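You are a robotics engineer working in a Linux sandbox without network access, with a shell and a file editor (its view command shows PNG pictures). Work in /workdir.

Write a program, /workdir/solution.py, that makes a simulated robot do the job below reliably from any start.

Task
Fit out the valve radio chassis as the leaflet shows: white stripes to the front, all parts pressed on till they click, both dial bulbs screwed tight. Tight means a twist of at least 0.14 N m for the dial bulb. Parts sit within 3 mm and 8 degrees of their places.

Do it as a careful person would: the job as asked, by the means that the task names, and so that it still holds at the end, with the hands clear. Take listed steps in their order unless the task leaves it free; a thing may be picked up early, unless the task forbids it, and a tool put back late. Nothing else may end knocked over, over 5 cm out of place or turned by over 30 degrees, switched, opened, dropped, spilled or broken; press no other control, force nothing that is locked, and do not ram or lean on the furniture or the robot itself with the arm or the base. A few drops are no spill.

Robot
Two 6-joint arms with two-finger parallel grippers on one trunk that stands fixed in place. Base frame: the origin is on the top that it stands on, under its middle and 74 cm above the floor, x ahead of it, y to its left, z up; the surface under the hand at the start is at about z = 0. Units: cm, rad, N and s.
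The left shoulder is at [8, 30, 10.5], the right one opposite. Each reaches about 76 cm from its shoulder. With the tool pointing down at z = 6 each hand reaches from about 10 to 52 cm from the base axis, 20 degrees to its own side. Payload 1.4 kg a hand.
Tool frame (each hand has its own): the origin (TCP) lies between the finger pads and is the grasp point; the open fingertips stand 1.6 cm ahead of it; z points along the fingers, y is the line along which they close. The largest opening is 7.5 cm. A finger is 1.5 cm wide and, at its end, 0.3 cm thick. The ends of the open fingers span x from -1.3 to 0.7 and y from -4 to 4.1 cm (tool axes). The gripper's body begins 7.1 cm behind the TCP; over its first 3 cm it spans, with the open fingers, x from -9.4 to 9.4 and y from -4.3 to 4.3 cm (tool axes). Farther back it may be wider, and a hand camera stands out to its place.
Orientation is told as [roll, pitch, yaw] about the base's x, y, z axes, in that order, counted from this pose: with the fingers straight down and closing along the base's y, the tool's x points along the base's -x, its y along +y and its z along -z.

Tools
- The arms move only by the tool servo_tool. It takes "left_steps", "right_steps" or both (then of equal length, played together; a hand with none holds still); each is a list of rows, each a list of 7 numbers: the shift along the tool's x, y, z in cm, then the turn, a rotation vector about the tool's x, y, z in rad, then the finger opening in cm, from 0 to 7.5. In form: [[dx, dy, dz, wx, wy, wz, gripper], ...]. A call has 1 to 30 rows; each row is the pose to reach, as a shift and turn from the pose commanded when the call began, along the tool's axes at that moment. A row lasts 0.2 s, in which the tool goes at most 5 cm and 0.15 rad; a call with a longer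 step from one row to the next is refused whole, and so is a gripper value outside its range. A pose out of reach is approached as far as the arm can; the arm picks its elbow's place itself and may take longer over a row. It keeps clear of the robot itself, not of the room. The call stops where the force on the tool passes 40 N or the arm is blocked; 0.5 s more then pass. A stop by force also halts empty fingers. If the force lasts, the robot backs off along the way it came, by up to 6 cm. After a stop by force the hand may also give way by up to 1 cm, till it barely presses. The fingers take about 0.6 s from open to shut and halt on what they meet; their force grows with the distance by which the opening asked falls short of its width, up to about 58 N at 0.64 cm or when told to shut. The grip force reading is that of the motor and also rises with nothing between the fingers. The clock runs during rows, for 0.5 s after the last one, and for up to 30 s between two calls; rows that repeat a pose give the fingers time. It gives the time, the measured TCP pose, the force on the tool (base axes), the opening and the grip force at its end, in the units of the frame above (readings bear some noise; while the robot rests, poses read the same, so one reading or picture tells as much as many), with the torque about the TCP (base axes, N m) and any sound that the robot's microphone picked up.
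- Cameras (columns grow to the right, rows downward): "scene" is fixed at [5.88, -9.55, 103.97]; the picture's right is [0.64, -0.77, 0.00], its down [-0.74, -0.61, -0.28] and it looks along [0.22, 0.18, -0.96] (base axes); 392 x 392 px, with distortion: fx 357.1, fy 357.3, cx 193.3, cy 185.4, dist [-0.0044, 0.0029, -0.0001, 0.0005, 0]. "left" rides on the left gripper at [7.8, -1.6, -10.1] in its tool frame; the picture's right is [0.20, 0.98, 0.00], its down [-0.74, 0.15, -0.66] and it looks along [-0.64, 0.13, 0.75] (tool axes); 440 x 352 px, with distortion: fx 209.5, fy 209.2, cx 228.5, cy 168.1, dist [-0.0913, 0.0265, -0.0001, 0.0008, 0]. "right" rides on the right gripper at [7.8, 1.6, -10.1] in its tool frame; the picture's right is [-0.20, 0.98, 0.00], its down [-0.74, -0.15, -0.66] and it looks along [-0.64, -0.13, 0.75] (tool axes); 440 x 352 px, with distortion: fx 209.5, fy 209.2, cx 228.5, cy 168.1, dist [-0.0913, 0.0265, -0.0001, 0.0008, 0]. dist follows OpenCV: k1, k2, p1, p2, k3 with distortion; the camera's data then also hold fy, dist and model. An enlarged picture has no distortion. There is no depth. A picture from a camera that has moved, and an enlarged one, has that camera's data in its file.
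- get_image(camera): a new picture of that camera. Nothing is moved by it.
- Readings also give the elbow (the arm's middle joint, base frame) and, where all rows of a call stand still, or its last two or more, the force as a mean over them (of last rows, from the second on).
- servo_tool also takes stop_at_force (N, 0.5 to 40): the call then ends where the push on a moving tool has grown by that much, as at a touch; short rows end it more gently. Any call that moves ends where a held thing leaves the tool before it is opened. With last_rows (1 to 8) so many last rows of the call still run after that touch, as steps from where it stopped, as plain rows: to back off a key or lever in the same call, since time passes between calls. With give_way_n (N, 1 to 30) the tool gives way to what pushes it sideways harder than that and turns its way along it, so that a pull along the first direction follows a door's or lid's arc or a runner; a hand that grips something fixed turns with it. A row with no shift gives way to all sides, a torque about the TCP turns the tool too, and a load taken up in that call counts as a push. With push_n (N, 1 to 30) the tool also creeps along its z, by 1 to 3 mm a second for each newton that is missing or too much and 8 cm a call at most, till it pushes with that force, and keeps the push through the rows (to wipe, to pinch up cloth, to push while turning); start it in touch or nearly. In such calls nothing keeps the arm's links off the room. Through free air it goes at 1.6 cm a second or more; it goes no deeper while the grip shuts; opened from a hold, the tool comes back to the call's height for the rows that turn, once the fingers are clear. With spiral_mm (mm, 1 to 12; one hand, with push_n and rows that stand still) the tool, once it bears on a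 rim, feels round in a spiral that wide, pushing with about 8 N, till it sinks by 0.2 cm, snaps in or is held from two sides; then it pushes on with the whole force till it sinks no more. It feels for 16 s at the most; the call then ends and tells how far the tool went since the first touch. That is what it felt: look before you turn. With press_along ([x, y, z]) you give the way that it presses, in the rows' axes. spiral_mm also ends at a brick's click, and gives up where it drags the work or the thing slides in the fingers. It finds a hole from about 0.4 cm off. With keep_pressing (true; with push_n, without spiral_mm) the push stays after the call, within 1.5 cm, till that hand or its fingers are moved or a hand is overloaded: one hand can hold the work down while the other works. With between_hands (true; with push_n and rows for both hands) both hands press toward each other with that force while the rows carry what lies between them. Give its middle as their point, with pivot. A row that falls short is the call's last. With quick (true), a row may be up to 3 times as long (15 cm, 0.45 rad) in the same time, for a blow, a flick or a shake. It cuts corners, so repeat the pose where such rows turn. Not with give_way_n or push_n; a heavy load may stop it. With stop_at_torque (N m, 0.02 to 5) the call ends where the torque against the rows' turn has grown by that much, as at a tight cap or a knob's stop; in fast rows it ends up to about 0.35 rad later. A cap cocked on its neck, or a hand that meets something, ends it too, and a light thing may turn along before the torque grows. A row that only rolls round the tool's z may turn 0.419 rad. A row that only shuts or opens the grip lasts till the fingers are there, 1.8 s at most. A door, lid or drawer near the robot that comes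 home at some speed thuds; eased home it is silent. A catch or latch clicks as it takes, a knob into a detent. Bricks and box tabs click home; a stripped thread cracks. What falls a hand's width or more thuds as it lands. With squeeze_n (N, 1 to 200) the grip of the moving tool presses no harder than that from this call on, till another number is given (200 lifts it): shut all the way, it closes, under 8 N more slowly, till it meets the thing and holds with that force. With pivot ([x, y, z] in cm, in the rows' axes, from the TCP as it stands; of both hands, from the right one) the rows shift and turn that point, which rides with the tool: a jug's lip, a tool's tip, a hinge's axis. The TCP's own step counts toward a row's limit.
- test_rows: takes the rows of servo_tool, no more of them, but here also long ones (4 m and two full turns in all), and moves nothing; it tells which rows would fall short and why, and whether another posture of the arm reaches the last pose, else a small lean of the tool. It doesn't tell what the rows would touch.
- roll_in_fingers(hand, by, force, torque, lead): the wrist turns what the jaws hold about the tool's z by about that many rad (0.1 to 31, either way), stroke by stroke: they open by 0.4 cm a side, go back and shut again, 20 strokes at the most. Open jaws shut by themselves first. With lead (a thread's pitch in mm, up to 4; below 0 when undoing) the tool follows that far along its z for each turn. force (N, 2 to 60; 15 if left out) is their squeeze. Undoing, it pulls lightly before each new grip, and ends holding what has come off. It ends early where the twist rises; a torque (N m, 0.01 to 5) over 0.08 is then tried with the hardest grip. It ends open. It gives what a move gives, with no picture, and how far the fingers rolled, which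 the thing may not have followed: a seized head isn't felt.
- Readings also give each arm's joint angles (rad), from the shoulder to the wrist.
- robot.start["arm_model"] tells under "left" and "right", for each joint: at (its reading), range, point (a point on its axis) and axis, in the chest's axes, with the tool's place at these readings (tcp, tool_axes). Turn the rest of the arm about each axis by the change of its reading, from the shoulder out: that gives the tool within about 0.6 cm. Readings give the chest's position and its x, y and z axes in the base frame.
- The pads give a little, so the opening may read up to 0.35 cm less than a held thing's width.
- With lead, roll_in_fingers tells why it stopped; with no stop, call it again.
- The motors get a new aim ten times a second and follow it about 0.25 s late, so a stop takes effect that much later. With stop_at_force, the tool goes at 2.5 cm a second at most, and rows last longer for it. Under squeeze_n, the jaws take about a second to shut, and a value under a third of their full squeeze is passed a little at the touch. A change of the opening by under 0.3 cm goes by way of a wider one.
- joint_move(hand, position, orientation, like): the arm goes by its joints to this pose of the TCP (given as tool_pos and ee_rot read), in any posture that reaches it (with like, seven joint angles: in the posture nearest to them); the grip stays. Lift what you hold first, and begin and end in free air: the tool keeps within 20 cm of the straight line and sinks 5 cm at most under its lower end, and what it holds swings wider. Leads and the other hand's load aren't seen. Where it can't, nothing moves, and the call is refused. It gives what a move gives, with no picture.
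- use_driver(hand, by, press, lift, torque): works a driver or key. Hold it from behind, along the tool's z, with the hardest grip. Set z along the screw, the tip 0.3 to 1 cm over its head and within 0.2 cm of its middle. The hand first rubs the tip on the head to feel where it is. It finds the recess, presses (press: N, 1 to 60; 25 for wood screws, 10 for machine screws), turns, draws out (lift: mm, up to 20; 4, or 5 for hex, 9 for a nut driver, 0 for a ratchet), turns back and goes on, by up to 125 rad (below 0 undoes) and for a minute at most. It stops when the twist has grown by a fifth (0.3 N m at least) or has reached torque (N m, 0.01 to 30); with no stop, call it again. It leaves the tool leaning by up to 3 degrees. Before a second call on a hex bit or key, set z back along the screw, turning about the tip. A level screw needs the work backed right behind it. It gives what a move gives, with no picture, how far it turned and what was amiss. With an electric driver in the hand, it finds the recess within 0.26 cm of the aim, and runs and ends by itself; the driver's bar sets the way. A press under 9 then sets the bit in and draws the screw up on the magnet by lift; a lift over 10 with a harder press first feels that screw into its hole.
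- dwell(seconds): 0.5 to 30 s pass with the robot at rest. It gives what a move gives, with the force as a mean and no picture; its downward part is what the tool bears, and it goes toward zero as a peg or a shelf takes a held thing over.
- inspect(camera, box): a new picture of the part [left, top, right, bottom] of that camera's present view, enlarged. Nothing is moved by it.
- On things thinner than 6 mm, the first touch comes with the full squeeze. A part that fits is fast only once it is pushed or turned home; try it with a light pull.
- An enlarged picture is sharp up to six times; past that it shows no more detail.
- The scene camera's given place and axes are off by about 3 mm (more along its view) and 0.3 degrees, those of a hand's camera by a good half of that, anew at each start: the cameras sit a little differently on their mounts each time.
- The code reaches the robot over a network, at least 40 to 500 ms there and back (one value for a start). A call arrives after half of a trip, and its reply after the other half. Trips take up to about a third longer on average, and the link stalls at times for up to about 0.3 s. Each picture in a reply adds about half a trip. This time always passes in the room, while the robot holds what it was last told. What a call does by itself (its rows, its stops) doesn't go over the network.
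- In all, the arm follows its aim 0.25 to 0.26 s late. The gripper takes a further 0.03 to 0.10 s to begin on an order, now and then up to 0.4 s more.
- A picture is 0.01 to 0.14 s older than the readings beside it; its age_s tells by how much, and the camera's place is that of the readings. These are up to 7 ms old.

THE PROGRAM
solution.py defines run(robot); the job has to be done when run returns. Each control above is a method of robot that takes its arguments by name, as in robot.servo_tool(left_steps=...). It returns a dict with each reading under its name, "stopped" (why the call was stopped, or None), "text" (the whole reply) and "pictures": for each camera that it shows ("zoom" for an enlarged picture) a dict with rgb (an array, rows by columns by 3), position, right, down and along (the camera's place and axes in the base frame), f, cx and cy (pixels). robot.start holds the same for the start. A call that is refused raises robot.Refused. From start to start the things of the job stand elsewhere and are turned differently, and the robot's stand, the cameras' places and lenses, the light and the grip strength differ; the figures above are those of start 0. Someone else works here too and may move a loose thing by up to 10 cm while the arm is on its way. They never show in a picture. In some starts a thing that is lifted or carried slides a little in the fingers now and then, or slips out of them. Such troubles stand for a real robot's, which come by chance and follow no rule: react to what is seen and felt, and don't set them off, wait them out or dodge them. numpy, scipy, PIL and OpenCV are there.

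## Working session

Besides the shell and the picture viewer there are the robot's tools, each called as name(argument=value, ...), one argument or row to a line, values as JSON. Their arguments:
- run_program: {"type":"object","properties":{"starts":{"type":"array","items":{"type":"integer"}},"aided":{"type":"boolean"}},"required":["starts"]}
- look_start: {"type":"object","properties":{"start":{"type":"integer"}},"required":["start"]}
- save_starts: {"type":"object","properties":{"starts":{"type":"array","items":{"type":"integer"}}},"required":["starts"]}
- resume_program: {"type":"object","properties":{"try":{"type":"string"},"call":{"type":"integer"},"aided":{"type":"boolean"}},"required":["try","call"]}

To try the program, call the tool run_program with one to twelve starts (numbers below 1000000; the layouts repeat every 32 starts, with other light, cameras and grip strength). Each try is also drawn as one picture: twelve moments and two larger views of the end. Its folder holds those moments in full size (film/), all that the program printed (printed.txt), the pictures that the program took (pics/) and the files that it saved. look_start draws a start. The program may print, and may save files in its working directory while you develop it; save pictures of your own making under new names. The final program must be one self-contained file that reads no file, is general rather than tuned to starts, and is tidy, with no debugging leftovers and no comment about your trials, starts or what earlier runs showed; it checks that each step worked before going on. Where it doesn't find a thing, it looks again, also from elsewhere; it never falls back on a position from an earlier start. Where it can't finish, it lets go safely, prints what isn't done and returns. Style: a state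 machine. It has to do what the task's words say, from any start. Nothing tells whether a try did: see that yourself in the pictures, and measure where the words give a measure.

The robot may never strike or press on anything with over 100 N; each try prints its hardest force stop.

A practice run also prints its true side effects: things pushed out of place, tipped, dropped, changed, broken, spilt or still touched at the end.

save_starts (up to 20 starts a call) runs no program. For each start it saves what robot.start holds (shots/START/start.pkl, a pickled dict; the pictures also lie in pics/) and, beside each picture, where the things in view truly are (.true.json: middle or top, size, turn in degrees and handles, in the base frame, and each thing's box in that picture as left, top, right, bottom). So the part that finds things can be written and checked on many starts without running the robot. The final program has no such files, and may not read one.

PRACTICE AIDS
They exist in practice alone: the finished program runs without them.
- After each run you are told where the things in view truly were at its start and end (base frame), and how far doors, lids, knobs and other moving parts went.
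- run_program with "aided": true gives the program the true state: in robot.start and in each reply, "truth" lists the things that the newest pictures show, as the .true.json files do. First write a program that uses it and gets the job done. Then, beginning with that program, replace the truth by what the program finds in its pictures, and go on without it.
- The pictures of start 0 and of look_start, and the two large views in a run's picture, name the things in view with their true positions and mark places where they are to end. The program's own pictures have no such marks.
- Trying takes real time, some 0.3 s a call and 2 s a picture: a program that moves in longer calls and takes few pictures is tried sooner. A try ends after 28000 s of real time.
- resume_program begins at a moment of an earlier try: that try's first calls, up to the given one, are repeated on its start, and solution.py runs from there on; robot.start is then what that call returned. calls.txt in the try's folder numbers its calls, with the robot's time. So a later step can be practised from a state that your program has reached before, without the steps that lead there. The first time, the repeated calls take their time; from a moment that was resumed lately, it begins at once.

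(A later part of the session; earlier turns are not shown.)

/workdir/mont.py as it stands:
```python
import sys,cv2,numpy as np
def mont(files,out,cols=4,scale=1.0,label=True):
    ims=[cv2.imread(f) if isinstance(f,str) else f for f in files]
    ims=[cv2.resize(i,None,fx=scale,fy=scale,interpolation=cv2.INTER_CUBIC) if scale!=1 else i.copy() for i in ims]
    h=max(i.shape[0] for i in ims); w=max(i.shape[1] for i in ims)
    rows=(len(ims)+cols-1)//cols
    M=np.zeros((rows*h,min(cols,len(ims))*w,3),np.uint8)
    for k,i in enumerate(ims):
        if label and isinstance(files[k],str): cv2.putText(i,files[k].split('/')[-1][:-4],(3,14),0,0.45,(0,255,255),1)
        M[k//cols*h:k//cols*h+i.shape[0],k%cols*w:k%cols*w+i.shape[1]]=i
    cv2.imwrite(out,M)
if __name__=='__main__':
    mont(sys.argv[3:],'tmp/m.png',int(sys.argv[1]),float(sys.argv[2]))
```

```bash
cd /workdir && cat src/c_models.py
```

```text
# ---------------------------------------------------------------- the kit
PLATE, BAKELITE, CHARCOAL, WHITE, BLACK = (135, 138, 130), (70, 45, 36), (48, 46, 42), (230, 225, 215), (14, 12, 10)
FORMER, METAL, BRASS, VALVE_BASE = (150, 95, 50), (185, 185, 178), (190, 150, 50), (40, 37, 35)
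ORANGE, PAPER, RUST = (232, 122, 55), (232, 220, 198), (125, 68, 35)
PINS = ((0.98, 0), (0, 0.8), (0, -0.8), (-0.65, 0))
BOARD_TOP, DECK, SOCKET_TOP, HOLDER_TOP = 2.0, 4.22, 5.92, 5.82
BACK_ROW, MIDDLE_ROW, FRONT_ROW = 7.2, 0.4, -7.3


def block_at(low, high):
    """A box as the arm's planning knows it: pose, half sizes and whether it is round."""
    low, high = np.array(low, float), np.array(high, float)
    return pose(p=(low + high) / 2), (high - low) / 2, False


def post_at(x, y, radius, bottom, top):
    return pose(p=(x, y, (bottom + top) / 2)), np.array([radius, radius, (top - bottom) / 2]), True


def placed(bulk, T):
    return [(T @ P, half, is_round) for P, half, is_round in bulk]


def chassis_model():
    s, bulk = Shape(), [block_at((-10.5, -16.5, 0), (10.5, 16.5, DECK)), block_at((4.9, -16.0, 0), (10.0, -10.0, 8.85))]
    s.box((-10.37, -16.4, 0), (10.37, 16.4, DECK), None, 0.25, foot=False)
    s.box((5.04, -15.83, DECK), (9.76, -10.15, 8.77), CHARCOAL, 0.5, foot=False)
    labels = [(4.35, 13.5, (200, 200, 195)), (4.35, 7.2, (62, 85, 135)), (4.35, 1.0, (62, 85, 135)), (4.35, -5.6, (70, 70, 66)),
              (-2.45, 14.0, (70, 130, 80)), (-2.45, 8.4, (180, 70, 62)), (-2.45, 2.8, (200, 160, 55)),
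              (-2.45, -2.8, (180, 70, 62)), (-2.45, -8.4, (115, 75, 135)), (-2.45, -14.0, (175, 135, 70)),
              (-9.25, 14.0, (205, 115, 70)), (-9.25, -14.0, (220, 205, 160))]
    for x, y, colour in labels:
        s.label(x, y, DECK, 0.9, 1.4, colour, PLATE, 1.5)
    sockets = [(BACK_ROW, 13.5, False), (BACK_ROW, -5.6, False)] + [(MIDDLE_ROW, 14 - 5.6 * k, k % 2 == 0) for k in range(6)]
    for x, y, ringed in sockets:
        r, z = 1.74 if ringed else 1.89, SOCKET_TOP
        if ringed:
            s.lathe(x, y, [(1.95, DECK, None, None), (1.95, 5.07, None, None)], 0.5)
        s.lathe(x, y, [(r, 5.07 if ringed else DECK, BAKELITE, False), (r, z, BAKELITE, False)])
        for dx, dy in PINS:
            s.disc(x + dx, y + dy, z, 0.29, BLACK, BAKELITE, 0.5)
        s.patch([(x - r, y - 0.17, z), (x - 1.09, y - 0.17, z), (x - 1.09, y + 0.17, z), (x - r, y + 0.17, z)],
                WHITE, BAKELITE, sides=(0, 1, 2))
        bulk.append(post_at(x, y, 1.9, DECK, z))
    for y in (7.2, 1.0):
        s.lathe(BACK_ROW, y, [(1.69, DECK, CHARCOAL, False), (1.69, SOCKET_TOP, CHARCOAL, False)])
        s.disc(BACK_ROW, y, SOCKET_TOP, 0.55, BLACK, CHARCOAL, 0.5)
        bulk.append(post_at(BACK_ROW, y, 1.7, DECK, SOCKET_TOP))
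    for side in (1, -1):
        low, high = (FRONT_ROW - 1.0, 14 * side - 1.8, DECK), (FRONT_ROW + 1.0, 14 * side + 1.8, SOCKET_TOP)
        s.box(low, high, CHARCOAL)
        for dy in (0.95, -0.95):
            s.disc(FRONT_ROW, 14 * side + dy, SOCKET_TOP, 0.32, BLACK, CHARCOAL, 0.5)
        s.lathe(FRONT_ROW, 9.6 * side, [(0.81, DECK, None, None), (0.81, HOLDER_TOP, None, True)])
        s.disc(FRONT_ROW, 9.6 * side, HOLDER_TOP, 0.54, None, None)
        bulk += [block_at(low, high), post_at(FRONT_ROW, 9.6 * side, 0.8, DECK, HOLDER_TOP)]
    for y in (4.9, 0, -4.9):
        s.lathe(FRONT_ROW, y, [(0.28, 4.7, BRASS, None), (0.28, 5.6, BRASS, False)], sides=16)
        bulk += [post_at(FRONT_ROW, y, 0.3, DECK, 5.7), post_at(FRONT_ROW, y, 0.7, DECK, 4.6)]
    return s.done(), bulk


CHASSIS, CHASSIS_BULK = chassis_model()


class Furniture:
    """Something that stands by the chassis, about at `usual`. `top` is the half size and height of a flat top."""

    def __init__(self, name, shape, bulk, usual, top=None):
        self.name, self.shape, self.bulk, self.usual, self.top = name, shape.done(), bulk, pose(p=usual), top


def add_ground(s, length, width, z, colour):
    """Spots just inside the edge of an oblong top, and on the mat just outside it."""
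    edge = circle(32) / np.abs(circle(32)).max(1, keepdims=True)
    s.tint(edge * (length - 0.6, width - 0.6, 0) + z * EZ, EZ, colour)
    s.tint(edge * (length + 1.0, width + 1.0, 0), EZ, MAT)


def plank(name, usual, holes):
    s = Shape()
    s.box((-15.88, -6.62, 0), (15.88, 6.62, BOARD_TOP - 0.04), WOOD)
    for radius, places in holes.items():
        for x, y in places:
            s.disc(x, y, BOARD_TOP, radius, CHARCOAL, WOOD)
    add_ground(s, 15.9, 6.7, BOARD_TOP, WOOD)
    return Furniture(name, s, [block_at((-16, -6.7, 0), (16, 6.7, BOARD_TOP))], usual, (16, 6.7, BOARD_TOP))


def tray(usual):
    s, a, b, z = Shape(), 8.0, 6.5, 2.5
    s.patch([(a, 0.8 - b, z), (a, b - 0.8, z), (a - 0.8, b, z), (0.8 - a, b, z), (-a, b - 0.8, z), (-a, 0.8 - b, z),
             (0.8 - a, -b, z), (a - 0.8, -b, z)], ORANGE, MAT)
    s.bodies.append(box_planes((-a, -b, 0), (a, b, z)))
    add_ground(s, a, b, z, ORANGE)
    walls = [block_at((-a, y - 0.3, 0), (a, y + 0.3, z)) for y in (0.3 - b, b - 0.3)]
    return Furniture("tray", s, walls + [block_at((x - 0.3, -b, 0), (x + 0.3, b, z)) for x in (0.3 - a, a - 0.3)], usual)


def speaker_basket(usual):
    s = Shape()
    s.lathe(0, 0, [(4.6, 0, RUST, False), (4.6, 0.25, RUST, False), (2.13, 2.6, RUST, None), (2.13, 4.13, RUST, True)])
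    s.lid(1.5, 4.13, RUST)
    s.tint(4.2 * circle(12) + 0.5 * EZ, EZ, RUST)
    s.tint(5.3 * circle(12), EZ, MAT)
    return Furniture("speaker basket", s, [post_at(0, 0, r, 0, z) for r, z in ((4.6, 1.0), (3.7, 2.0), (2.6, 4.2))], usual)


def leaflet(usual):
    s, lean = Shape(), pose(rot_y(0.525))
    s.patch(apply(lean, [(0, 21.1, 0.5), (0, -21.1, 0.5), (0, -21.1, 30.6), (0, 21.1, 30.6)]), PAPER, None)
    s.bodies += [box_planes((0.05, -21.1, 0), (0.5, 21.1, 30.6)) @ inv(lean), box_planes((1.0, -21.1, 0), (15, 21.1, 0.5))]
    rim = [(0, y, 1.0) for y in range(-20, 21, 4)] + [(0, y, z) for y in (-20.6, 20.6) for z in range(2, 20, 3)]
    s.tint(apply(lean, rim), -lean[:3, 0], PAPER)
    s.tint([(-0.6, y, 0) for y in range(-20, 21, 4)] + [(x, y, 0) for y in (-22, 22) for x in range(0, 12, 2)], EZ, MAT)
    return Furniture("leaflet", s, placed([block_at((-0.05, -21.2, 0), (13, 21.2, 30.8))], lean), usual)


COIL_HOLES, BLOCK_HOLES, BULB_HOLES = [(12.8, 3.5), (12.8, -3.5), (6.4, 3.5)], [(0, 3.5), (0, -3.5)], [(-6.4, 3.5), (-6.4, -3.5)]
VALVE_HOLES, CAPACITOR_HOLES = [(6.4, 3.5)] + BLOCK_HOLES + BULB_HOLES, [(12.8, -3.5), (6.4, -3.5)]
BOARD = plank("board", (5.0, -25.6, 0), {1.15: COIL_HOLES, 0.55: BULB_HOLES, 0.27: [(x, y + d) for x, y in BLOCK_HOLES for d in (0.95, -0.95)]})
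RACK = plank("rack", (4.0, 26.0, 0), {1.15: VALVE_HOLES, 0.5: CAPACITOR_HOLES})
FURNITURE = [leaflet((23.5, 0, 0)), leaflet((23.9, -61.0, 0)), BOARD, RACK, tray((-1.5, -42.5, 0)), speaker_basket((14.6, -42.6, 0))]
SLOTS = np.array([(6.4 * k, y, BOARD_TOP) for k in range(-2, 3) for y in (3.5, -3.5)])


# ---------------------------------------------------------------- the parts
# A part's origin is the middle of its body's underside; z runs up its axis and -x through its stripe.
AZIMUTHS = 24
LYING = rot_y(np.pi / 2)


class Kind:
    """A kind of part: how it looks, how it may lie, and where it may be held.

    Going to its seat, it is among other things from `rise` above it, and has to be well aligned from `entry` above it.
    """

    def __init__(self, name, shape, colour, middle, profile, tail, heights, backs, turns=AZIMUTHS, stripe=None):
        self.name, self.shape, self.colour, self.middle = name, shape.done(), colour, np.array([0, 0, middle])
        self.radius, self.top, self.tail = max(r for r, _ in profile), profile[-1][1], tail
        self.heights, self.backs, self.turns = heights, backs, turns
        self.entry = self.rise = tail
        self.stripe = None if stripe is None else np.array(stripe, float)
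        self.bulk = [post_at(0, 0, r, low, high) for (r, high), low in zip(profile, [-tail] + [z for _, z in profile])]
        levels = np.linspace(self.radius - tail, self.top - self.radius, 4)
        self.balls = np.array([(0, 0, z, self.radius) for z in levels])
        self.widths = np.full(AZIMUTHS, 2 * self.radius)
        self.lying = pose(LYING, self.radius * EZ)
        self.stands, self.holes = True, (None, [])
        self.pinches = [((0, 0, z), EY, 2 * self.radius) for z in np.linspace(0.2, 0.8, 5) * self.top]

    def rests(self, upright):
        """How it stands or lies on a level, turned every way that looks different, its middle over the origin."""
        turns = pose(rot_z(np.arange(AZIMUTHS) * 2 * np.pi / AZIMUTHS))
        poses = pose(p=[self.tail * EZ]) if upright else turns @ self.lying
        return shifted(poses, -apply(poses, self.middle)[:, 0] * (1, 1, 0))


def add_pins(s, places, radius, length):
    for x, y in places:
        s.lathe(x, y, [(radius - 0.08, -length, None, False), (radius, 0.15 - length, None, None), (radius, 0, None, None)], sides=16)


def valve(name, colour, glass, height):
    s = Shape()
    s.lathe(0, 0, [(1.525, 0, VALVE_BASE, False), (1.525, 2.15, VALVE_BASE, True)])
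    s.lathe(0, 0, [(r, z, colour, False if k else None) for k, (r, z) in enumerate(glass)])
    s.patch([(-1.55, 0.18, 0.07), (-1.55, -0.18, 0.07), (-1.55, -0.18, 2.05), (-1.55, 0.18, 2.05)], WHITE, VALVE_BASE, 2.0)
    add_pins(s, PINS, 0.16, 1.5)
    radii, levels = np.array(glass).T
    s.band(1.525, [1.0], VALVE_BASE)
    for z in (4.0, 6.0, 7.5):
        s.band(np.interp(z, levels, radii), [z], colour or (115, 112, 98))
    s.lid(0.7, levels[-1] - 0.2, colour or (115, 112, 98))
    profile = [(1.1, 0), (1.6, 3.0), (radii.max(), levels[-1] - 1.0), (1.35, levels[-1])]
    stripe = [(-1.55, 0, z, -1, 0, 0) for z in (0.45, 1.05, 1.65)]
    kind = Kind(name, s, colour or VALVE_BASE, 6.0 if colour else 1.0, profile, 1.5, [height], [0, 0.5], 1, stripe)
    kind.stands, kind.holes = False, (RACK, VALVE_HOLES)
    return kind


def coil(name, colour):
    s = Shape()
    s.lathe(0, 0, [(1.48, 0, FORMER, True), (1.48, 1.45, colour, None), (1.55, 1.5, colour, True), (1.55, 3.95, colour, True),
                   (1.48, 4.0, FORMER, None), (1.48, 4.5, FORMER, False), (1.38, 4.58, FORMER, False)])
    s.disc(0, 0, 4.6, 1.33, colour, FORMER)
    s.patch([(-1.42, -0.165, 4.62), (-0.47, -0.165, 4.62), (-0.47, 0.165, 4.62), (-1.42, 0.165, 4.62)], WHITE, colour, 2.0, (0, 1, 2))
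    s.patch([(-1.5, 0.165, 0.07), (-1.5, -0.165, 0.07), (-1.5, -0.165, 1.4), (-1.5, 0.165, 1.4)], WHITE, FORMER, 1.0, (1, 3))
    add_pins(s, PINS, 0.16, 1.5)
    s.band(1.55, [2.0, 3.4], colour)
    s.band(1.48, [0.6], FORMER)
    s.lid(0.8, 4.6, colour)
    return Kind(name, s, colour, 3.0, [(1.1, 0), (1.55, 4.6)], 1.5, [3.2], [0, 0.5], 1, [(x, 0, 4.62, 0, 0, 1) for x in (-0.8, -1.0, -1.2)])


def capacitor(name, colour):
    s = Shape()
    s.lathe(0, 0, [(1.39, 0, None, True), (1.39, 0.47, None, None), (1.5, 0.52, METAL, True), (1.5, 1.4, colour, True),
                   (1.5, 6.0, METAL, True), (1.5, 6.65, None, False), (1.35, 6.8, None, True)])
    add_pins(s, [(0, 0)], 0.4, 1.5)
    s.band(1.5, [1.9, 3.7, 5.5], colour)
    s.band(1.5, [0.9], METAL)
    s.band(0.4, [-0.8], METAL)
    kind = Kind(name, s, colour, 3.7, [(0.4, 0), (1.5, 6.8)], 1.5, [4.2, 5.4], [0, 0.5])
    kind.stands, kind.holes = False, (RACK, CAPACITOR_HOLES)
    return kind


def can(name):
    s = Shape()
    s.lathe(0, 0, [(2.2, 0, None, False), (2.2, 7.0, None, True), (2.02, 7.2, None, True)])
    s.lid(0.7, 7.2, WHITE)
    s.lid(1.8, 7.2, WHITE)
    s.band(2.2, [5.5], (150, 145, 130))
    kind = Kind(name, s, WHITE, 7.2, [(2.2, 7.2)], 0, [6.3], [0, 0.5])
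    kind.entry, kind.rise = 0.9, 6.3
    return kind


def knob(name, colour, radius):
    s = Shape()
    s.lathe(0, 0, [(radius, 0, colour, False), (radius, 1.8, colour, False), (radius - 0.1, 1.9, colour, True)])
    s.band(radius, [0.9], colour)
    s.lid(0.7 * radius, 1.9, colour)
    kind = Kind(name, s, colour, 1.2, [(radius, 1.9)], 0, [1.0], [0.9, 1.15])
    kind.entry = kind.rise = 0.7
    kind.balls = np.c_[(radius - 0.8) * circle(6) + 0.95 * EZ, np.full(6, 0.95)]
    return kind


def bulb(name, colour):
    s = Shape()
    s.lathe(0, 0, [(0.46, -0.9, None, False), (0.46, 0, None, None)], sides=16)
    s.lathe(0, 0, [(0.45, 0, None, False), (0.75, 0.45, None, False), (0.75, 1.6, None, False), (0.55, 2.08, None, False),
                   (0.2, 2.3, None, False)])
    s.band(0.75, [1.2], colour)
    s.lid(0.4, 2.15, colour)
    s.band(0.46, [-0.5], BRASS)
    kind = Kind(name, s, colour, 1.2, [(0.46, 0), (0.75, 2.3)], 0.9, [1.3], [0.8, 1.0, 1.2])
    kind.stands, kind.holes, kind.entry = False, (BOARD, BULB_HOLES), 0.72
    return kind


def block(name, colour):
    s = Shape()
    s.box((-0.67, -1.56, 0), (0.67, 1.56, 1.9), colour)
    add_pins(s, [(0, 0.95), (0, -0.95)], 0.18, 1.45)
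    s.tint([(0, y, z) for y in (0.95, -0.95) for z in (-0.6, -1.1)], EX, METAL)
    s.tint([(0, y, z) for y in (0.95, -0.95) for z in (-0.6, -1.1)], -EX, METAL)
    for side in (1, -1):
        s.tint([(0.7 * side, y, z) for y in (-1.1, 0, 1.1) for z in (0.45, 1.45)], side * EX, colour)
        s.tint([(0, 1.6 * side, z) for z in (0.5, 1.4)], side * EY, colour)
        s.tint([(0, y, 0.95 + 0.95 * side) for y in (-0.4, 0.4)], side * EZ, colour)
    kind = Kind(name, s, colour, 0.95, [(1.8, 1.9)], 1.4, [0.8, 1.0], [0.95, 1.15, 1.35, 1.55], 2)
    kind.bulk = [block_at((-0.8, -1.6, 0), (0.8, 1.6, 1.9)), block_at((-0.2, -1.16, -1.4), (0.2, 1.16, 0))]
    kind.balls = np.array([(0, y, z, r) for y in (-0.96, 0.96) for z, r in ((0.95, 1.05), (-1.1, 0.3))])
    kind.widths, kind.lying, kind.stands = np.array([3.2, 1.6, 3.2, 1.6]), pose(LYING, 0.72 * EZ), False
    kind.pinches = [((0, 0, z), EY, 3.2) for z in (0.25, 0.7, 1.2, 1.65)] + [((0, y, 0.23), EZ, 3.35) for y in (0.95, -0.95)]
    kind.holes = BOARD, BLOCK_HOLES
    return kind


STRAIGHT_GLASS = ((1.44, 2.15), (1.70, 3.2), (1.70, 7.55), (1.14, 8.62), (0.37, 9.0))
RED_VALVE = valve("red valve", (165, 45, 38), STRAIGHT_GLASS, 6.8)
GOLD_VALVE = valve("gold valve", (175, 130, 55), STRAIGHT_GLASS, 6.8)
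BLACK_VALVE = valve("black valve", (52, 49, 46), ((1.41, 2.15), (1.45, 3.2), (2.1, 6.65), (2.06, 7.7), (1.43, 8.97), (0.43, 9.4)), 7.4)
CLEAR_VALVE = valve("clear valve", None, ((1.4, 2.15), (1.5, 3.25), (2.05, 6.0), (1.95, 6.8), (1.36, 8.26), (1.34, 9.15), (0.5, 9.9)), 6.6)
GREEN_COIL, YELLOW_COIL = coil("green coil", (65, 140, 65)), coil("yellow coil", (225, 180, 45))
PURPLE_COIL, CAPACITOR = coil("purple coil", (125, 68, 145)), capacitor("capacitor", (65, 95, 160))
BROWN_KNOB, BLACK_KNOB = knob("brown knob", (72, 46, 36), 1.28), knob("black knob", (50, 48, 45), 1.88)
ORANGE_BLOCK, CREAM_BLOCK = block("orange block", ORANGE), block("cream block", (240, 230, 190))
CAN, BULB = can("screening can"), bulb("dial bulb", (218, 202, 160))

# The leaflet's steps: each part's kind and where its origin goes on the chassis. Low parts come before tall neighbours.
STEPS = [[(BULB, (FRONT_ROW, 9.6, 6.0)), (BULB, (FRONT_ROW, -9.6, 6.0)),
          (BROWN_KNOB, (FRONT_ROW, 4.9, 5.15)), (BROWN_KNOB, (FRONT_ROW, -4.9, 5.15)), (BLACK_KNOB, (FRONT_ROW, 0, 5.15)),
          (ORANGE_BLOCK, (FRONT_ROW, 14.0, SOCKET_TOP)), (CREAM_BLOCK, (FRONT_ROW, -14.0, SOCKET_TOP))],
         [(CAPACITOR, (BACK_ROW, 1.0, SOCKET_TOP)), (CAPACITOR, (BACK_ROW, 7.2, SOCKET_TOP)),
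          (PURPLE_COIL, (MIDDLE_ROW, -8.4, SOCKET_TOP)), (YELLOW_COIL, (MIDDLE_ROW, 2.8, SOCKET_TOP)),
          (GREEN_COIL, (MIDDLE_ROW, 14.0, SOCKET_TOP)),
          (BLACK_VALVE, (BACK_ROW, -5.6, SOCKET_TOP)), (CLEAR_VALVE, (BACK_ROW, 13.5, SOCKET_TOP))],
         [(CAN, (MIDDLE_ROW, -8.4, DECK)), (CAN, (MIDDLE_ROW, 2.8, DECK)), (CAN, (MIDDLE_ROW, 14.0, DECK)),
          (GOLD_VALVE, (MIDDLE_ROW, -14.0, SOCKET_TOP)), (RED_VALVE, (MIDDLE_ROW, -2.8, SOCKET_TOP)),
          (RED_VALVE, (MIDDLE_ROW, 8.4, SOCKET_TOP))]]
KIT = [kind for step in STEPS for kind, _ in step]
# How a kit is laid out: whose slots may hold a kind, and on which levels it may stand (True) or lie (False).
LIES = [(0.0, False), (BOARD_TOP, False)]
USUAL = {**dict.fromkeys((RED_VALVE, GOLD_VALVE, BLACK_VALVE, CAN, CLEAR_VALVE), (RACK, [])), BULB: (BOARD, []), CAPACITOR: (None, LIES),
         **dict.fromkeys((PURPLE_COIL, YELLOW_COIL, GREEN_COIL), (BOARD, LIES + [(0.0, True), (BOARD_TOP, True)])),
         **dict.fromkeys((BLACK_KNOB, BROWN_KNOB), (None, [(BOARD_TOP, True)])), ORANGE_BLOCK: (None, LIES), CREAM_BLOCK: (None, LIES)}
ALIKE = [(RED_VALVE, GOLD_VALVE), (BLACK_VALVE, CAN, CLEAR_VALVE), (BULB,), (CAPACITOR, PURPLE_COIL, YELLOW_COIL, GREEN_COIL),
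         (BLACK_KNOB, BROWN_KNOB), (ORANGE_BLOCK, CREAM_BLOCK)]
```

View /workdir/start0/pics/000_scene.png

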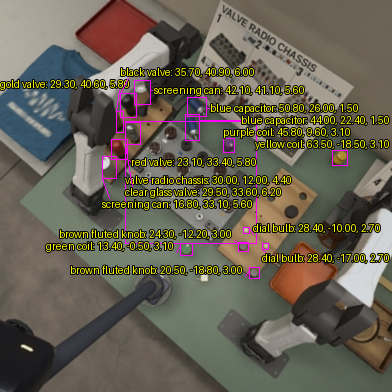

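```bash
cd /workdir && cat src/b_vision.py | sed -n 150,402p; cat exp/fake.py | head -80; cat dev.py | head -90
```

```text
def box_planes(low, high):
    return np.vstack([np.c_[np.eye(3), -np.array(high, float)], np.c_[-np.eye(3), np.array(low, float)]])


# ---------------------------------------------------------------- pictures
MAT, WOOD = (130, 143, 121), (215, 168, 112)


PALETTE = np.stack(np.meshgrid(*[np.arange(1.5, 256, 4, dtype=np.float32)] * 3, indexing="ij"), -1).reshape(-1, 3)


def colour_density(colour):
    """How likely each shade of the palette is on a surface of this colour: in shadow, in the light, or glossy."""
    colour, density = np.array(colour, float), 0.0
    for share, light, gloss in ((0.35, 0.5, 0), (0.45, 0.95, 0), (0.2, 0.85, 50)):
        mean = np.minimum(light * colour + gloss, 248)
        covariance = 0.16 ** 2 * np.outer(colour, colour) + (9 + 0.5 * gloss) ** 2 + (2.5 + mean.max() / 50) ** 2 * np.eye(3)
        root = np.linalg.inv(np.linalg.cholesky(covariance)).astype(np.float32)
        off = (PALETTE - mean.astype(np.float32)) @ root.T
        density = density + share * np.linalg.det(root) * (1 + np.einsum("ij,ij->i", off, off) / 8) ** -5.5
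    return density


GROUNDS = {colour: colour_density(colour) for colour in (MAT, WOOD)}


@lru_cache(None)
def likeness(colour):
    """For each shade of the palette: how much it speaks for this colour rather than for the ground, from 0 to 1."""
    own = colour_density(colour)
    return (own / (own + 6e-6 + 0.5 * sum(density for other, density in GROUNDS.items() if other != colour))).astype(np.float32)


def shades(pixels):
    r, g, b = np.moveaxis(np.minimum(pixels, 255).astype(np.int32) >> 2, -1, 0)
    return r << 12 | g << 6 | b


def sample(image, pixels):
    pixels = np.asarray(pixels, np.float32)
    return cv2.remap(image, pixels[..., 0], pixels[..., 1], cv2.INTER_LINEAR, borderMode=cv2.BORDER_REPLICATE)


class View:
    """A picture with its lens, the place of its camera and what is known to block its sight."""

    def __init__(self, picture, camera=None, blockers=Solids()):
        self.rgb = np.asarray(picture["rgb"], np.uint8)
        self.size = np.array(self.rgb.shape[1::-1])
        self.focal = np.array([picture["f"], picture.get("fy", picture["f"])])
        self.centre = np.array([picture["cx"], picture["cy"]]) - 0.5
        self.dist = np.array(picture.get("dist", np.zeros(5)), float)
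        if camera is None:
            u, _, v = np.linalg.svd(np.array([picture["right"], picture["down"], picture["along"]]).T)
            camera = pose(u @ v, picture["position"])
        self.camera, self.blockers = camera, blockers
        self.gain = np.ones(3, np.float32)
        self.slopes = self.maps = self.shades = None

    def project(self, points):
        local = (points - self.camera[:3, 3]) @ self.camera[:3, :3]
        flat = local[..., :2] / np.maximum(local[..., 2:], 0.1)
        if self.dist.any():
            k1, k2, p1, p2, k3 = self.dist
            x, y = flat[..., :1], flat[..., 1:]
            r2 = np.minimum(x * x + y * y, 3.0)
            flat = flat * (1 + r2 * (k1 + r2 * (k2 + r2 * k3))) + np.concatenate(
                [2 * p1 * x * y + p2 * (r2 + 2 * x * x), p1 * (r2 + 2 * y * y) + 2 * p2 * x * y], -1)
        return flat * self.focal + self.centre, local[..., 2]

    def shows(self, points, margin=4, blockers=Solids()):
        pixels, depth = self.project(points)
        seen = (depth > 1.5) & (pixels > margin).all(1) & (pixels < self.size - 1 - margin).all(1)
        seen[seen] = ~(self.blockers + blockers).hide(self.camera[:3, 3], points[seen])
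        return seen

    def rays(self, pixels):
        flat = (np.array(pixels, float).reshape(-1, 2) - self.centre) / self.focal
        if self.dist.any():
            flat = cv2.undistortPoints(flat[:, None], np.eye(3), self.dist)[:, 0]
        return unit(np.c_[flat, np.ones(len(flat))]) @ self.camera[:3, :3].T

    def on_level(self, pixels, z):
        rays, eye = self.rays(pixels), self.camera[:3, 3]
        return eye + rays * ((z - eye[2]) / np.minimum(rays[:, 2], -0.02))[:, None]

    def paint(self, colour, where=slice(None)):
        """How much the pixels look like this colour."""
        if self.shades is None:
            self.shades = shades(cv2.GaussianBlur(self.rgb.astype(np.float32), (0, 0), 0.8) * self.gain)
        return likeness(tuple(int(c) for c in colour))[self.shades[where]]

    def facing(self, spots, poses):
        eyes = apply(inv(poses), self.camera[:3, 3])
        return (unit(eyes - spots[:, :3]) * spots[:, 3:6]).sum(-1)

    def spot_matches(self, spots, poses, blockers=None):
        """For each pose and spot: how well its colour is met (0 to 1), and how squarely it is seen."""
        points, facing = apply(poses, spots[:, :3]), self.facing(spots, poses)
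        pixels, depth = self.project(points)
        seen = (facing > 0.2) & (depth > 1.5) & (pixels > 0).all(-1) & (pixels < self.size - 1).all(-1)
        if blockers is not None:
            seen[seen] = self.shows(points[seen], 0, blockers)
        x, y = np.rint(np.where(seen[..., None], pixels, 0)).astype(int).transpose(2, 0, 1)
        matches = np.zeros(seen.shape)
        for colour in np.unique(spots[:, 6:], axis=0):
            k = (spots[:, 6:] == colour).all(1)
            matches[:, k] = self.paint(colour, (y[:, k], x[:, k]))
        return matches, seen * facing

    def gradients(self):
        if self.slopes is None:
            smooth = cv2.GaussianBlur(self.rgb.astype(np.float32), (0, 0), 0.7)
            self.slopes = [cv2.Sobel(smooth, cv2.CV_32F, i, 1 - i, scale=1 / 8) for i in (1, 0)]
        return self.slopes

    def edge_maps(self):
        """How much each pixel looks like an edge, for eight directions."""
        if self.maps is None:
            gx, gy = self.gradients()
            xx, yy, xy = (gx * gx).sum(2), (gy * gy).sum(2), (gx * gy).sum(2)
            a = np.arange(8, dtype=np.float32)[:, None, None] * np.float32(np.pi / 8)
            c, s = np.cos(a), np.sin(a)
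            strength = np.sqrt(np.maximum(c * c * xx + 2 * c * s * xy + s * s * yy, 0))
            strength = np.maximum(strength - 1.5 * np.roll(strength, 4, 0) - 1.0, 0)
            self.maps = strength / (strength + 6)
        return self.maps

    def normals(self, points, tangents):
        """Pixels of edge points and the directions across the edges, towards their first faces."""
        pixels = self.project(points)[0]
        along = unit(self.project(points + 0.01 * tangents)[0] - pixels)
        return pixels, np.stack([along[:, 1], -along[:, 0]], 1)

    def nearest_edges(self, pixels, normals, tones, reach):
        """How far across each point the likeliest edge lies, and how clear it is (0 to 1)."""
        steps = np.arange(-int(reach) - 1, int(reach) + 2)
        where = pixels[:, None] + steps[None, :, None] * normals[:, None]
        gx, gy = (sample(g, where) for g in self.gradients())
        nx, ny = normals[:, None, :1], normals[:, None, 1:]
        across, lengthwise = gx * nx + gy * ny, gx * ny - gy * nx
        size = np.linalg.norm(across, axis=2)
        toned = np.linalg.norm(tones, axis=1)[:, None] > 0.1
        strength = np.where(toned, 0.3 * size + 0.7 * (across * unit(tones)[:, None]).sum(2), size)
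        clear = np.maximum(strength - 0.8 * np.linalg.norm(lengthwise, axis=2) - 0.7, 0)
        clear = (clear / (clear + 5))[:, 1:-1]
        before, here, after = strength[:, :-2], strength[:, 1:-1], strength[:, 2:]
        clear = clear * ((here >= before) & (here > after))
        best = np.argmax(clear * np.exp(-0.5 * (steps[1:-1] / (0.9 * reach)) ** 2), axis=1)
        pick = (np.arange(len(best)), best)
        bulge = np.maximum(2 * here[pick] - before[pick] - after[pick], 1e-6)
        return steps[1:-1][best] + np.clip((after[pick] - before[pick]) / (2 * bulge), -0.5, 0.5), clear[pick]


# ---------------------------------------------------------------- fitting shapes to pictures
def nudged(T, step):
    return pose(rot(step[3:]) @ T[:3, :3], T[:3, 3] + step[:3])


def difference(T, T0):
    return np.r_[T[:3, 3] - T0[:3, 3], rotvec(T[:3, :3] @ T0[:3, :3].T)]


def spread(shift, turn, axes=np.eye(3)):
    """The covariance of a pose whose shifts and turns along these axes have these standard deviations."""
    basis = np.kron(np.eye(2), axes)
    return basis @ np.diag(np.r_[np.ones(3) * shift, np.ones(3) * turn] ** 2) @ basis.T


def lever(arm):
    """How a pose error about one point reads at a point so far away."""
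    L = np.eye(6)
    L[:3, 3:] = np.cross(arm, np.eye(3))
    return L


class Fit:
    def __init__(self, T, information=np.zeros((6, 6)), score=0.0, count=0, surprise=0.0):
        self.T, self.information, self.score, self.count, self.surprise = T, information, score, count, surprise


def fit_shape(shape, T, views, prior, reaches=(8, 5, 3, 2), blockers=Solids(), mean=None, count=500):
    """Draws a shape's edges onto those of the pictures. The score tells what share of them was found."""
    mean = T if mean is None else mean
    stiffness = np.linalg.inv(prior)
    for reach in reaches:
        found, total, seen = [], 0.0, 0
        for view in views:
            index, along, tones, weights = shape.outline(view, T, blockers, count)
            if len(index):
                local, tangents = shape.points(index, along)
                pixels, normals = view.normals(apply(T, local), tangents @ T[:3, :3].T)
                offsets, clear = view.nearest_edges(pixels, normals, tones, reach)
                found.append((view, local, pixels + offsets[:, None] * normals, normals, clear * weights))
                total, seen = total + weights.sum(), seen + len(index)
        if seen < 12:
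            return Fit(T)
        for width in (max(0.6 * reach, 0.8), max(0.35 * reach, 0.6), max(0.2 * reach, 0.5)):
            information, pull, score = np.zeros((6, 6)), np.zeros(6), 0.0
            for view, local, targets, normals, weights in found:
                points = apply(T, local)
                pixels = view.project(points)[0]
                slope = ((view.project(points + 0.001 * np.eye(3)[:, None])[0] - pixels) * normals).sum(2).T * 1000
                rows = np.hstack([slope, np.cross(points - T[:3, 3], slope)])
                gaps = ((targets - pixels) * normals).sum(1)
                trust = weights / (1 + (gaps / width) ** 2) ** 2 / (6 * width ** 2)
                information += rows.T @ (rows * trust[:, None])
                pull += rows.T @ (trust * gaps)
                score += (weights * np.exp(-0.5 * (gaps / 0.9) ** 2)).sum()
            T = nudged(T, np.linalg.solve(information + stiffness, pull - stiffness @ difference(T, mean)))
    off = difference(T, mean)
    return Fit(T, information, score / total, seen, float(np.sqrt(off @ stiffness @ off)))


def best_shifts(shape, T, view, reach, blockers=Solids(), count=300, keep=1):
    """The shifts in the picture, up to so many pixels, at which the shape's outline meets the most edges."""
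    index, along, _, weights = shape.outline(view, T, blockers, count)
    if len(index) < 12:
        return []
    local, tangents = shape.points(index, along)
    pixels, normals = view.normals(apply(T, local), tangents @ T[:3, :3].T)
    direction = np.rint(np.arctan2(normals[:, 1], normals[:, 0]) * 8 / np.pi).astype(int) % 8
    maps, reach = view.edge_maps(), int(reach)
    total = np.zeros((2 * reach + 1, 2 * reach + 1), np.float32)
    for d, (x, y), weight in zip(direction, np.rint(pixels).astype(int), weights):
        x0, y0 = max(x - reach, 0), max(y - reach, 0)
        window = maps[d, y0:y + reach + 1, x0:x + reach + 1]
        top, left = y0 - y + reach, x0 - x + reach
        total[top:top + window.shape[0], left:left + window.shape[1]] += weight * window
    total = cv2.GaussianBlur(total / np.float32(weights.sum()), (0, 0), 1.0)
    ys, xs = np.nonzero(total >= cv2.dilate(total, np.ones((7, 7))))
    order = np.argsort(-total[ys, xs])[:keep]
    middle = pixels.mean(0)
    return [(float(total[y, x]), middle, middle + (x - reach, y - reach)) for y, x in zip(ys[order], xs[order])]


def search_shape(shape, guesses, view, prior, reach, blockers=Solids(), mean=None, level=None, tries=3, count=500):
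    """Fits a shape from the best of many guesses, each slid over the picture (on a level, if one is given)."""
    starts = []
    eye = view.camera[:3, 3]
    for T in guesses:
        for value, old, new in best_shifts(shape, T, view, reach, blockers, keep=2):
            if level is None:
                a, b = view.rays([old, new])
                turn = rot(np.cross(a, b))
                starts.append((value, pose(turn, eye - turn @ eye) @ T))
            else:
                a, b = view.on_level([old, new], level)
                starts.append((value, shifted(T, b - a)))
    starts.sort(key=lambda s: -s[0])
    fits = [fit_shape(shape, T, [view], prior, (6, 4, 3, 2), blockers, mean, count) for _, T in starts[:tries]]
    return max(fits, key=lambda f: f.score, default=Fit(guesses[0]))
"""A kinematic stand-in, to catch plain errors before a try."""
import pickle,json,sys,os
src=open('/workdir/solution.py').read(); os.makedirs('/workdir/tmp/fake',exist_ok=True); os.chdir('/workdir/tmp/fake'); exec(src)
class Fake:
    class Refused(Exception): pass
    def __init__(s,n):
        s.start=pickle.load(open(f'/workdir/shots/{n}/start.pkl','rb')); s.start['truth']=json.load(open(f'/workdir/shots/{n}/pics/000_scene.true.json'))['things']
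        s.T={k:pose_from_reading(k,s.start) for k in('left','right')}; s.w={'left':7.5,'right':7.5}; s.t=0
    def reply(s):
        r=dict(clock=round(s.t,1),stopped=None,text='',pictures={})
        for k,T in s.T.items():
            q=inverse(k,T)[0]; g=-1 if k=='left' else 1
            r.update({k+'_tool_pos':T[:3,3],k+'_ee_rot':Rotation.from_matrix(T[:3,:3]@TOOL_DOWN).as_euler('xyz'),k+'_force':[0,0,0],k+'_torque':[0,0,0],k+'_gripper_width':s.w[k],k+'_gripper_force':0,k+'_joint angles':[g*q[0],q[1],0,q[2],q[3],g*q[4]+np.pi/2,g*q[5]]})
        return r
    def servo_tool(s,left_steps=None,right_steps=None,**kw):
        for k,rows in(('left',left_steps),('right',right_steps)):
            if rows:
                assert len(rows)<=30; T0=s.T[k]
                for r in rows:
                    T=T0@pose(rot(r[3:6]),r[:3]); d,a=apart(T,s.T[k]); assert d<5 and a<.15,(d,a); s.T[k]=T; s.t+=.2
                s.w[k]=r[6] or 3.
        s.t+=.7; return s.reply()
    def joint_move(s,hand,position,orientation): s.T[hand]=pose(Rotation.from_euler('xyz',orientation).as_matrix()@TOOL_DOWN,position); return s.reply()
    def roll_in_fingers(s,**kw): return s.reply()
    def pic(s,c): p=dict(s.start['pictures'][c]); return p
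    def get_image(s,camera): return dict(text='',pictures={camera:s.pic(camera)})
    def inspect(s,camera,box): return dict(text='',pictures={'zoom':s.pic(camera)})
run(Fake(int(sys.argv[1])))
import json,pickle,glob,os,sys,time
exec(open('/workdir/src/a_geom.py').read())
np.set_printoptions(precision=3,suppress=True,linewidth=190)
from mont import mont
def loadpic(path):
    d=json.load(open(path[:-4]+'.json')); d['rgb']=cv2.imread(path)[:,:,::-1].copy(); return d
def campose(p):
    R=np.array([p['right'],p['down'],p['along']]).T; u,_,v=np.linalg.svd(R); return pose(u@v,p['position'])
def proj(p,X,C=None):
    C=campose(p) if C is None else C
    Y=apply(inv(C),X); x=Y[...,:2]/Y[...,2:]
    if 'dist' in p:
        k1,k2,p1,p2,k3=p['dist']; r2=(x*x).sum(-1,keepdims=True); a,b=x[...,:1],x[...,1:]
        x=x*(1+k1*r2+k2*r2*r2)+np.concatenate([2*p1*a*b+p2*(r2+2*a*a),p1*(r2+2*b*b)+2*p2*a*b],-1)
    return x*[p['f'],p.get('fy',p['f'])]+[p['cx'],p['cy']]
def backproj(p,uv,z,C=None):
    C=campose(p) if C is None else C
    uv=np.array(uv,float).reshape(-1,2)
    K=np.array([[p['f'],0,p['cx']],[0,p.get('fy',p['f']),p['cy']],[0,0,1]])
    x=cv2.undistortPoints(uv[:,None],K,np.array(p.get('dist',[0]*5),float))[:,0]
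    d=np.c_[x,np.ones(len(x))]@C[:3,:3].T
    return C[:3,3]+d*((z-C[2,3])/d[:,2])[:,None]
exec(open('/workdir/src/b_vision.py').read())
def overlay(view,items,scale=2,blockers=Solids(),count=900):
    im=cv2.resize(view.rgb[:,:,::-1],None,fx=scale,fy=scale,interpolation=cv2.INTER_CUBIC)
    for shape,T in items:
        i,a,t,w=shape.outline(view,T,blockers,count)
        if not len(i): continue
        l,tg=shape.points(i,a); px,n=view.normals(apply(T,l),tg@T[:3,:3].T)
        o,c=view.nearest_edges(px,n,t,2)
        for p,oo,cc in zip(px,o,c):
            good=cc>0.15 and abs(oo)<1
            cv2.circle(im,tuple(np.rint(((p+.5)*scale-.5)*16).astype(int)),10,(0,255,0) if good else (0,0,255),-1,cv2.LINE_AA,4)
    return im
def log_pics(run):
    start,log=pickle.load(open(run+'/log.pkl','rb')); last=start; out=[]
    for k,(name,kw,r,cmd) in enumerate(log):
        if 'clock' in r: last=r
        for c,p in r['pictures'].items(): out.append(dict(k=k,cam=kw.get('camera'),zoom=c=='zoom',pic=p,read=last,reply=r))
    return out
def bundle(build,P,free,groups,reaches=(6,4,3,3,2,2),blockers=Solids(),count=700,psig=0.5,lens=False):
    """groups: list of dict(T=,views=[..],prior=cov,mean=); refines shape parameters and poses together."""
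    P=dict(P); P0=dict(P); L=np.zeros(5 if lens else 0)
    def setlens(v,L):
        if not lens: return
        if not hasattr(v,'base'): v.base=(v.focal.copy(),v.centre.copy(),v.dist.copy())
        z=not v.base[2].any()
        v.focal=v.base[0]*(1+L[0]*1e-2*(not z)); v.centre=v.base[1]+(L[1:3] if z else L[3:5])
    for reach in reaches:
        S=build(P); D=[build({**P,k:P[k]+1e-3}) for k in free]
        n=len(free)+len(L); H=np.eye(n)/psig**2; g=np.r_[[(P0[k]-P[k]) for k in free],-L]/psig**2; keep=[]; sc=[]
        for G in groups:
            T=G['T']; St=np.linalg.inv(G['prior']); A=St.copy(); b=-St@difference(T,G['mean']); B=np.zeros((6,n)); C=np.zeros((n,n)); c=np.zeros(n); s=0;tot=1e-9
            for v in G['views']:
                setlens(v,L)
                i,a,t,w=S.outline(v,T,blockers,count)
                if len(i)<10: continue
                l,tg=S.points(i,a); X=apply(T,l); px,nr=v.normals(X,tg@T[:3,:3].T); o,cl=v.nearest_edges(px,nr,t,reach)
                sl=((v.project(X+0.001*np.eye(3)[:,None])[0]-px)*nr).sum(2).T*1000
                Jp=np.hstack([sl,np.cross(X-T[:3,3],sl)])
                Jm=[(((d.points(i,a)[0]-l)@T[:3,:3].T)*sl).sum(1)*1000 for d in D]
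                for k in range(len(L)):
                    setlens(v,L+1e-3*np.eye(5)[k]); Jm.append(((v.project(X)[0]-px)*nr).sum(1)*1000)
                setlens(v,L); Jm=np.array(Jm).T
                wd=max(0.4*reach,0.6); W=cl/(1+(o/wd)**2)**2/(6*wd*wd)
                A+=Jp.T@(Jp*W[:,None]); b+=Jp.T@(W*o); B+=Jp.T@(Jm*W[:,None]); C+=Jm.T@(Jm*W[:,None]); c+=Jm.T@(W*o)
                s+=(cl*np.exp(-.5*(o/.9)**2)).sum(); tot+=len(o)
            Ai=np.linalg.inv(A); H+=C-B.T@Ai@B; g+=c-B.T@Ai@b; keep.append((Ai,B,b)); sc.append(s/tot); G['score']=s/tot; G['info']=A-St
        x=np.linalg.solve(H,g)
        for k,d in zip(free,x): P[k]+=d
        L=L+x[len(free):]
        for G,(Ai,B,b) in zip(groups,keep): G['T']=nudged(G['T'],Ai@(b-B@x))
    sd=np.sqrt(np.diag(np.linalg.inv(H)))
    print('score %.3f'%np.mean(sc),' '.join(f'{k}={P[k]:.3f}({s*100:.1f})' for k,s in zip(free,sd)),L)
    return P
def load_views(run):
    out=[]
    for d in pickle.load(open(run+'/log.pkl','rb')):
        if 'rgb' not in d: continue
        v=View(dict(rgb=d['rgb'],f=d['focal'][0],fy=d['focal'][1],cx=d['centre'][0]+.5,cy=d['centre'][1]+.5,dist=d['dist']),d['camera'],Solids(d['blockers']))
        v.name=d['name']; v.info=d; v.joints=d.get('joints'); out.append(v)
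    return out
def ortho(v,T,x0,x1,y0,y1,z,s=20):
    "picture of the plane z of frame T; up is +x, left is +y"
    X,Y=np.meshgrid(np.arange(x1,x0,-1/s),np.arange(y1,y0,-1/s),indexing='ij'); px,d=v.project(apply(T,np.stack([X,Y,z+0*X],-1).reshape(-1,3)))
    px[d<1]=-9; px=px.reshape(X.shape+(2,)).astype(np.float32)
    im=cv2.remap(v.rgb[:,:,::-1],px[...,0],px[...,1],cv2.INTER_CUBIC)
    for x in range(int(np.ceil(x0/5))*5,int(x1),5): r=min(int((x1-x)*s),len(im)-1); im[r,::4]=(0,255,255); cv2.putText(im,str(x),(0,r),0,.45,(0,255,255),1)
    for y in range(int(np.ceil(y0/5))*5,int(y1),5): c=min(int((y1-y)*s),im.shape[1]-1); im[::4,c]=(0,255,255); cv2.putText(im,str(y),(c,12),0,.45,(0,255,255),1)
    return im
```

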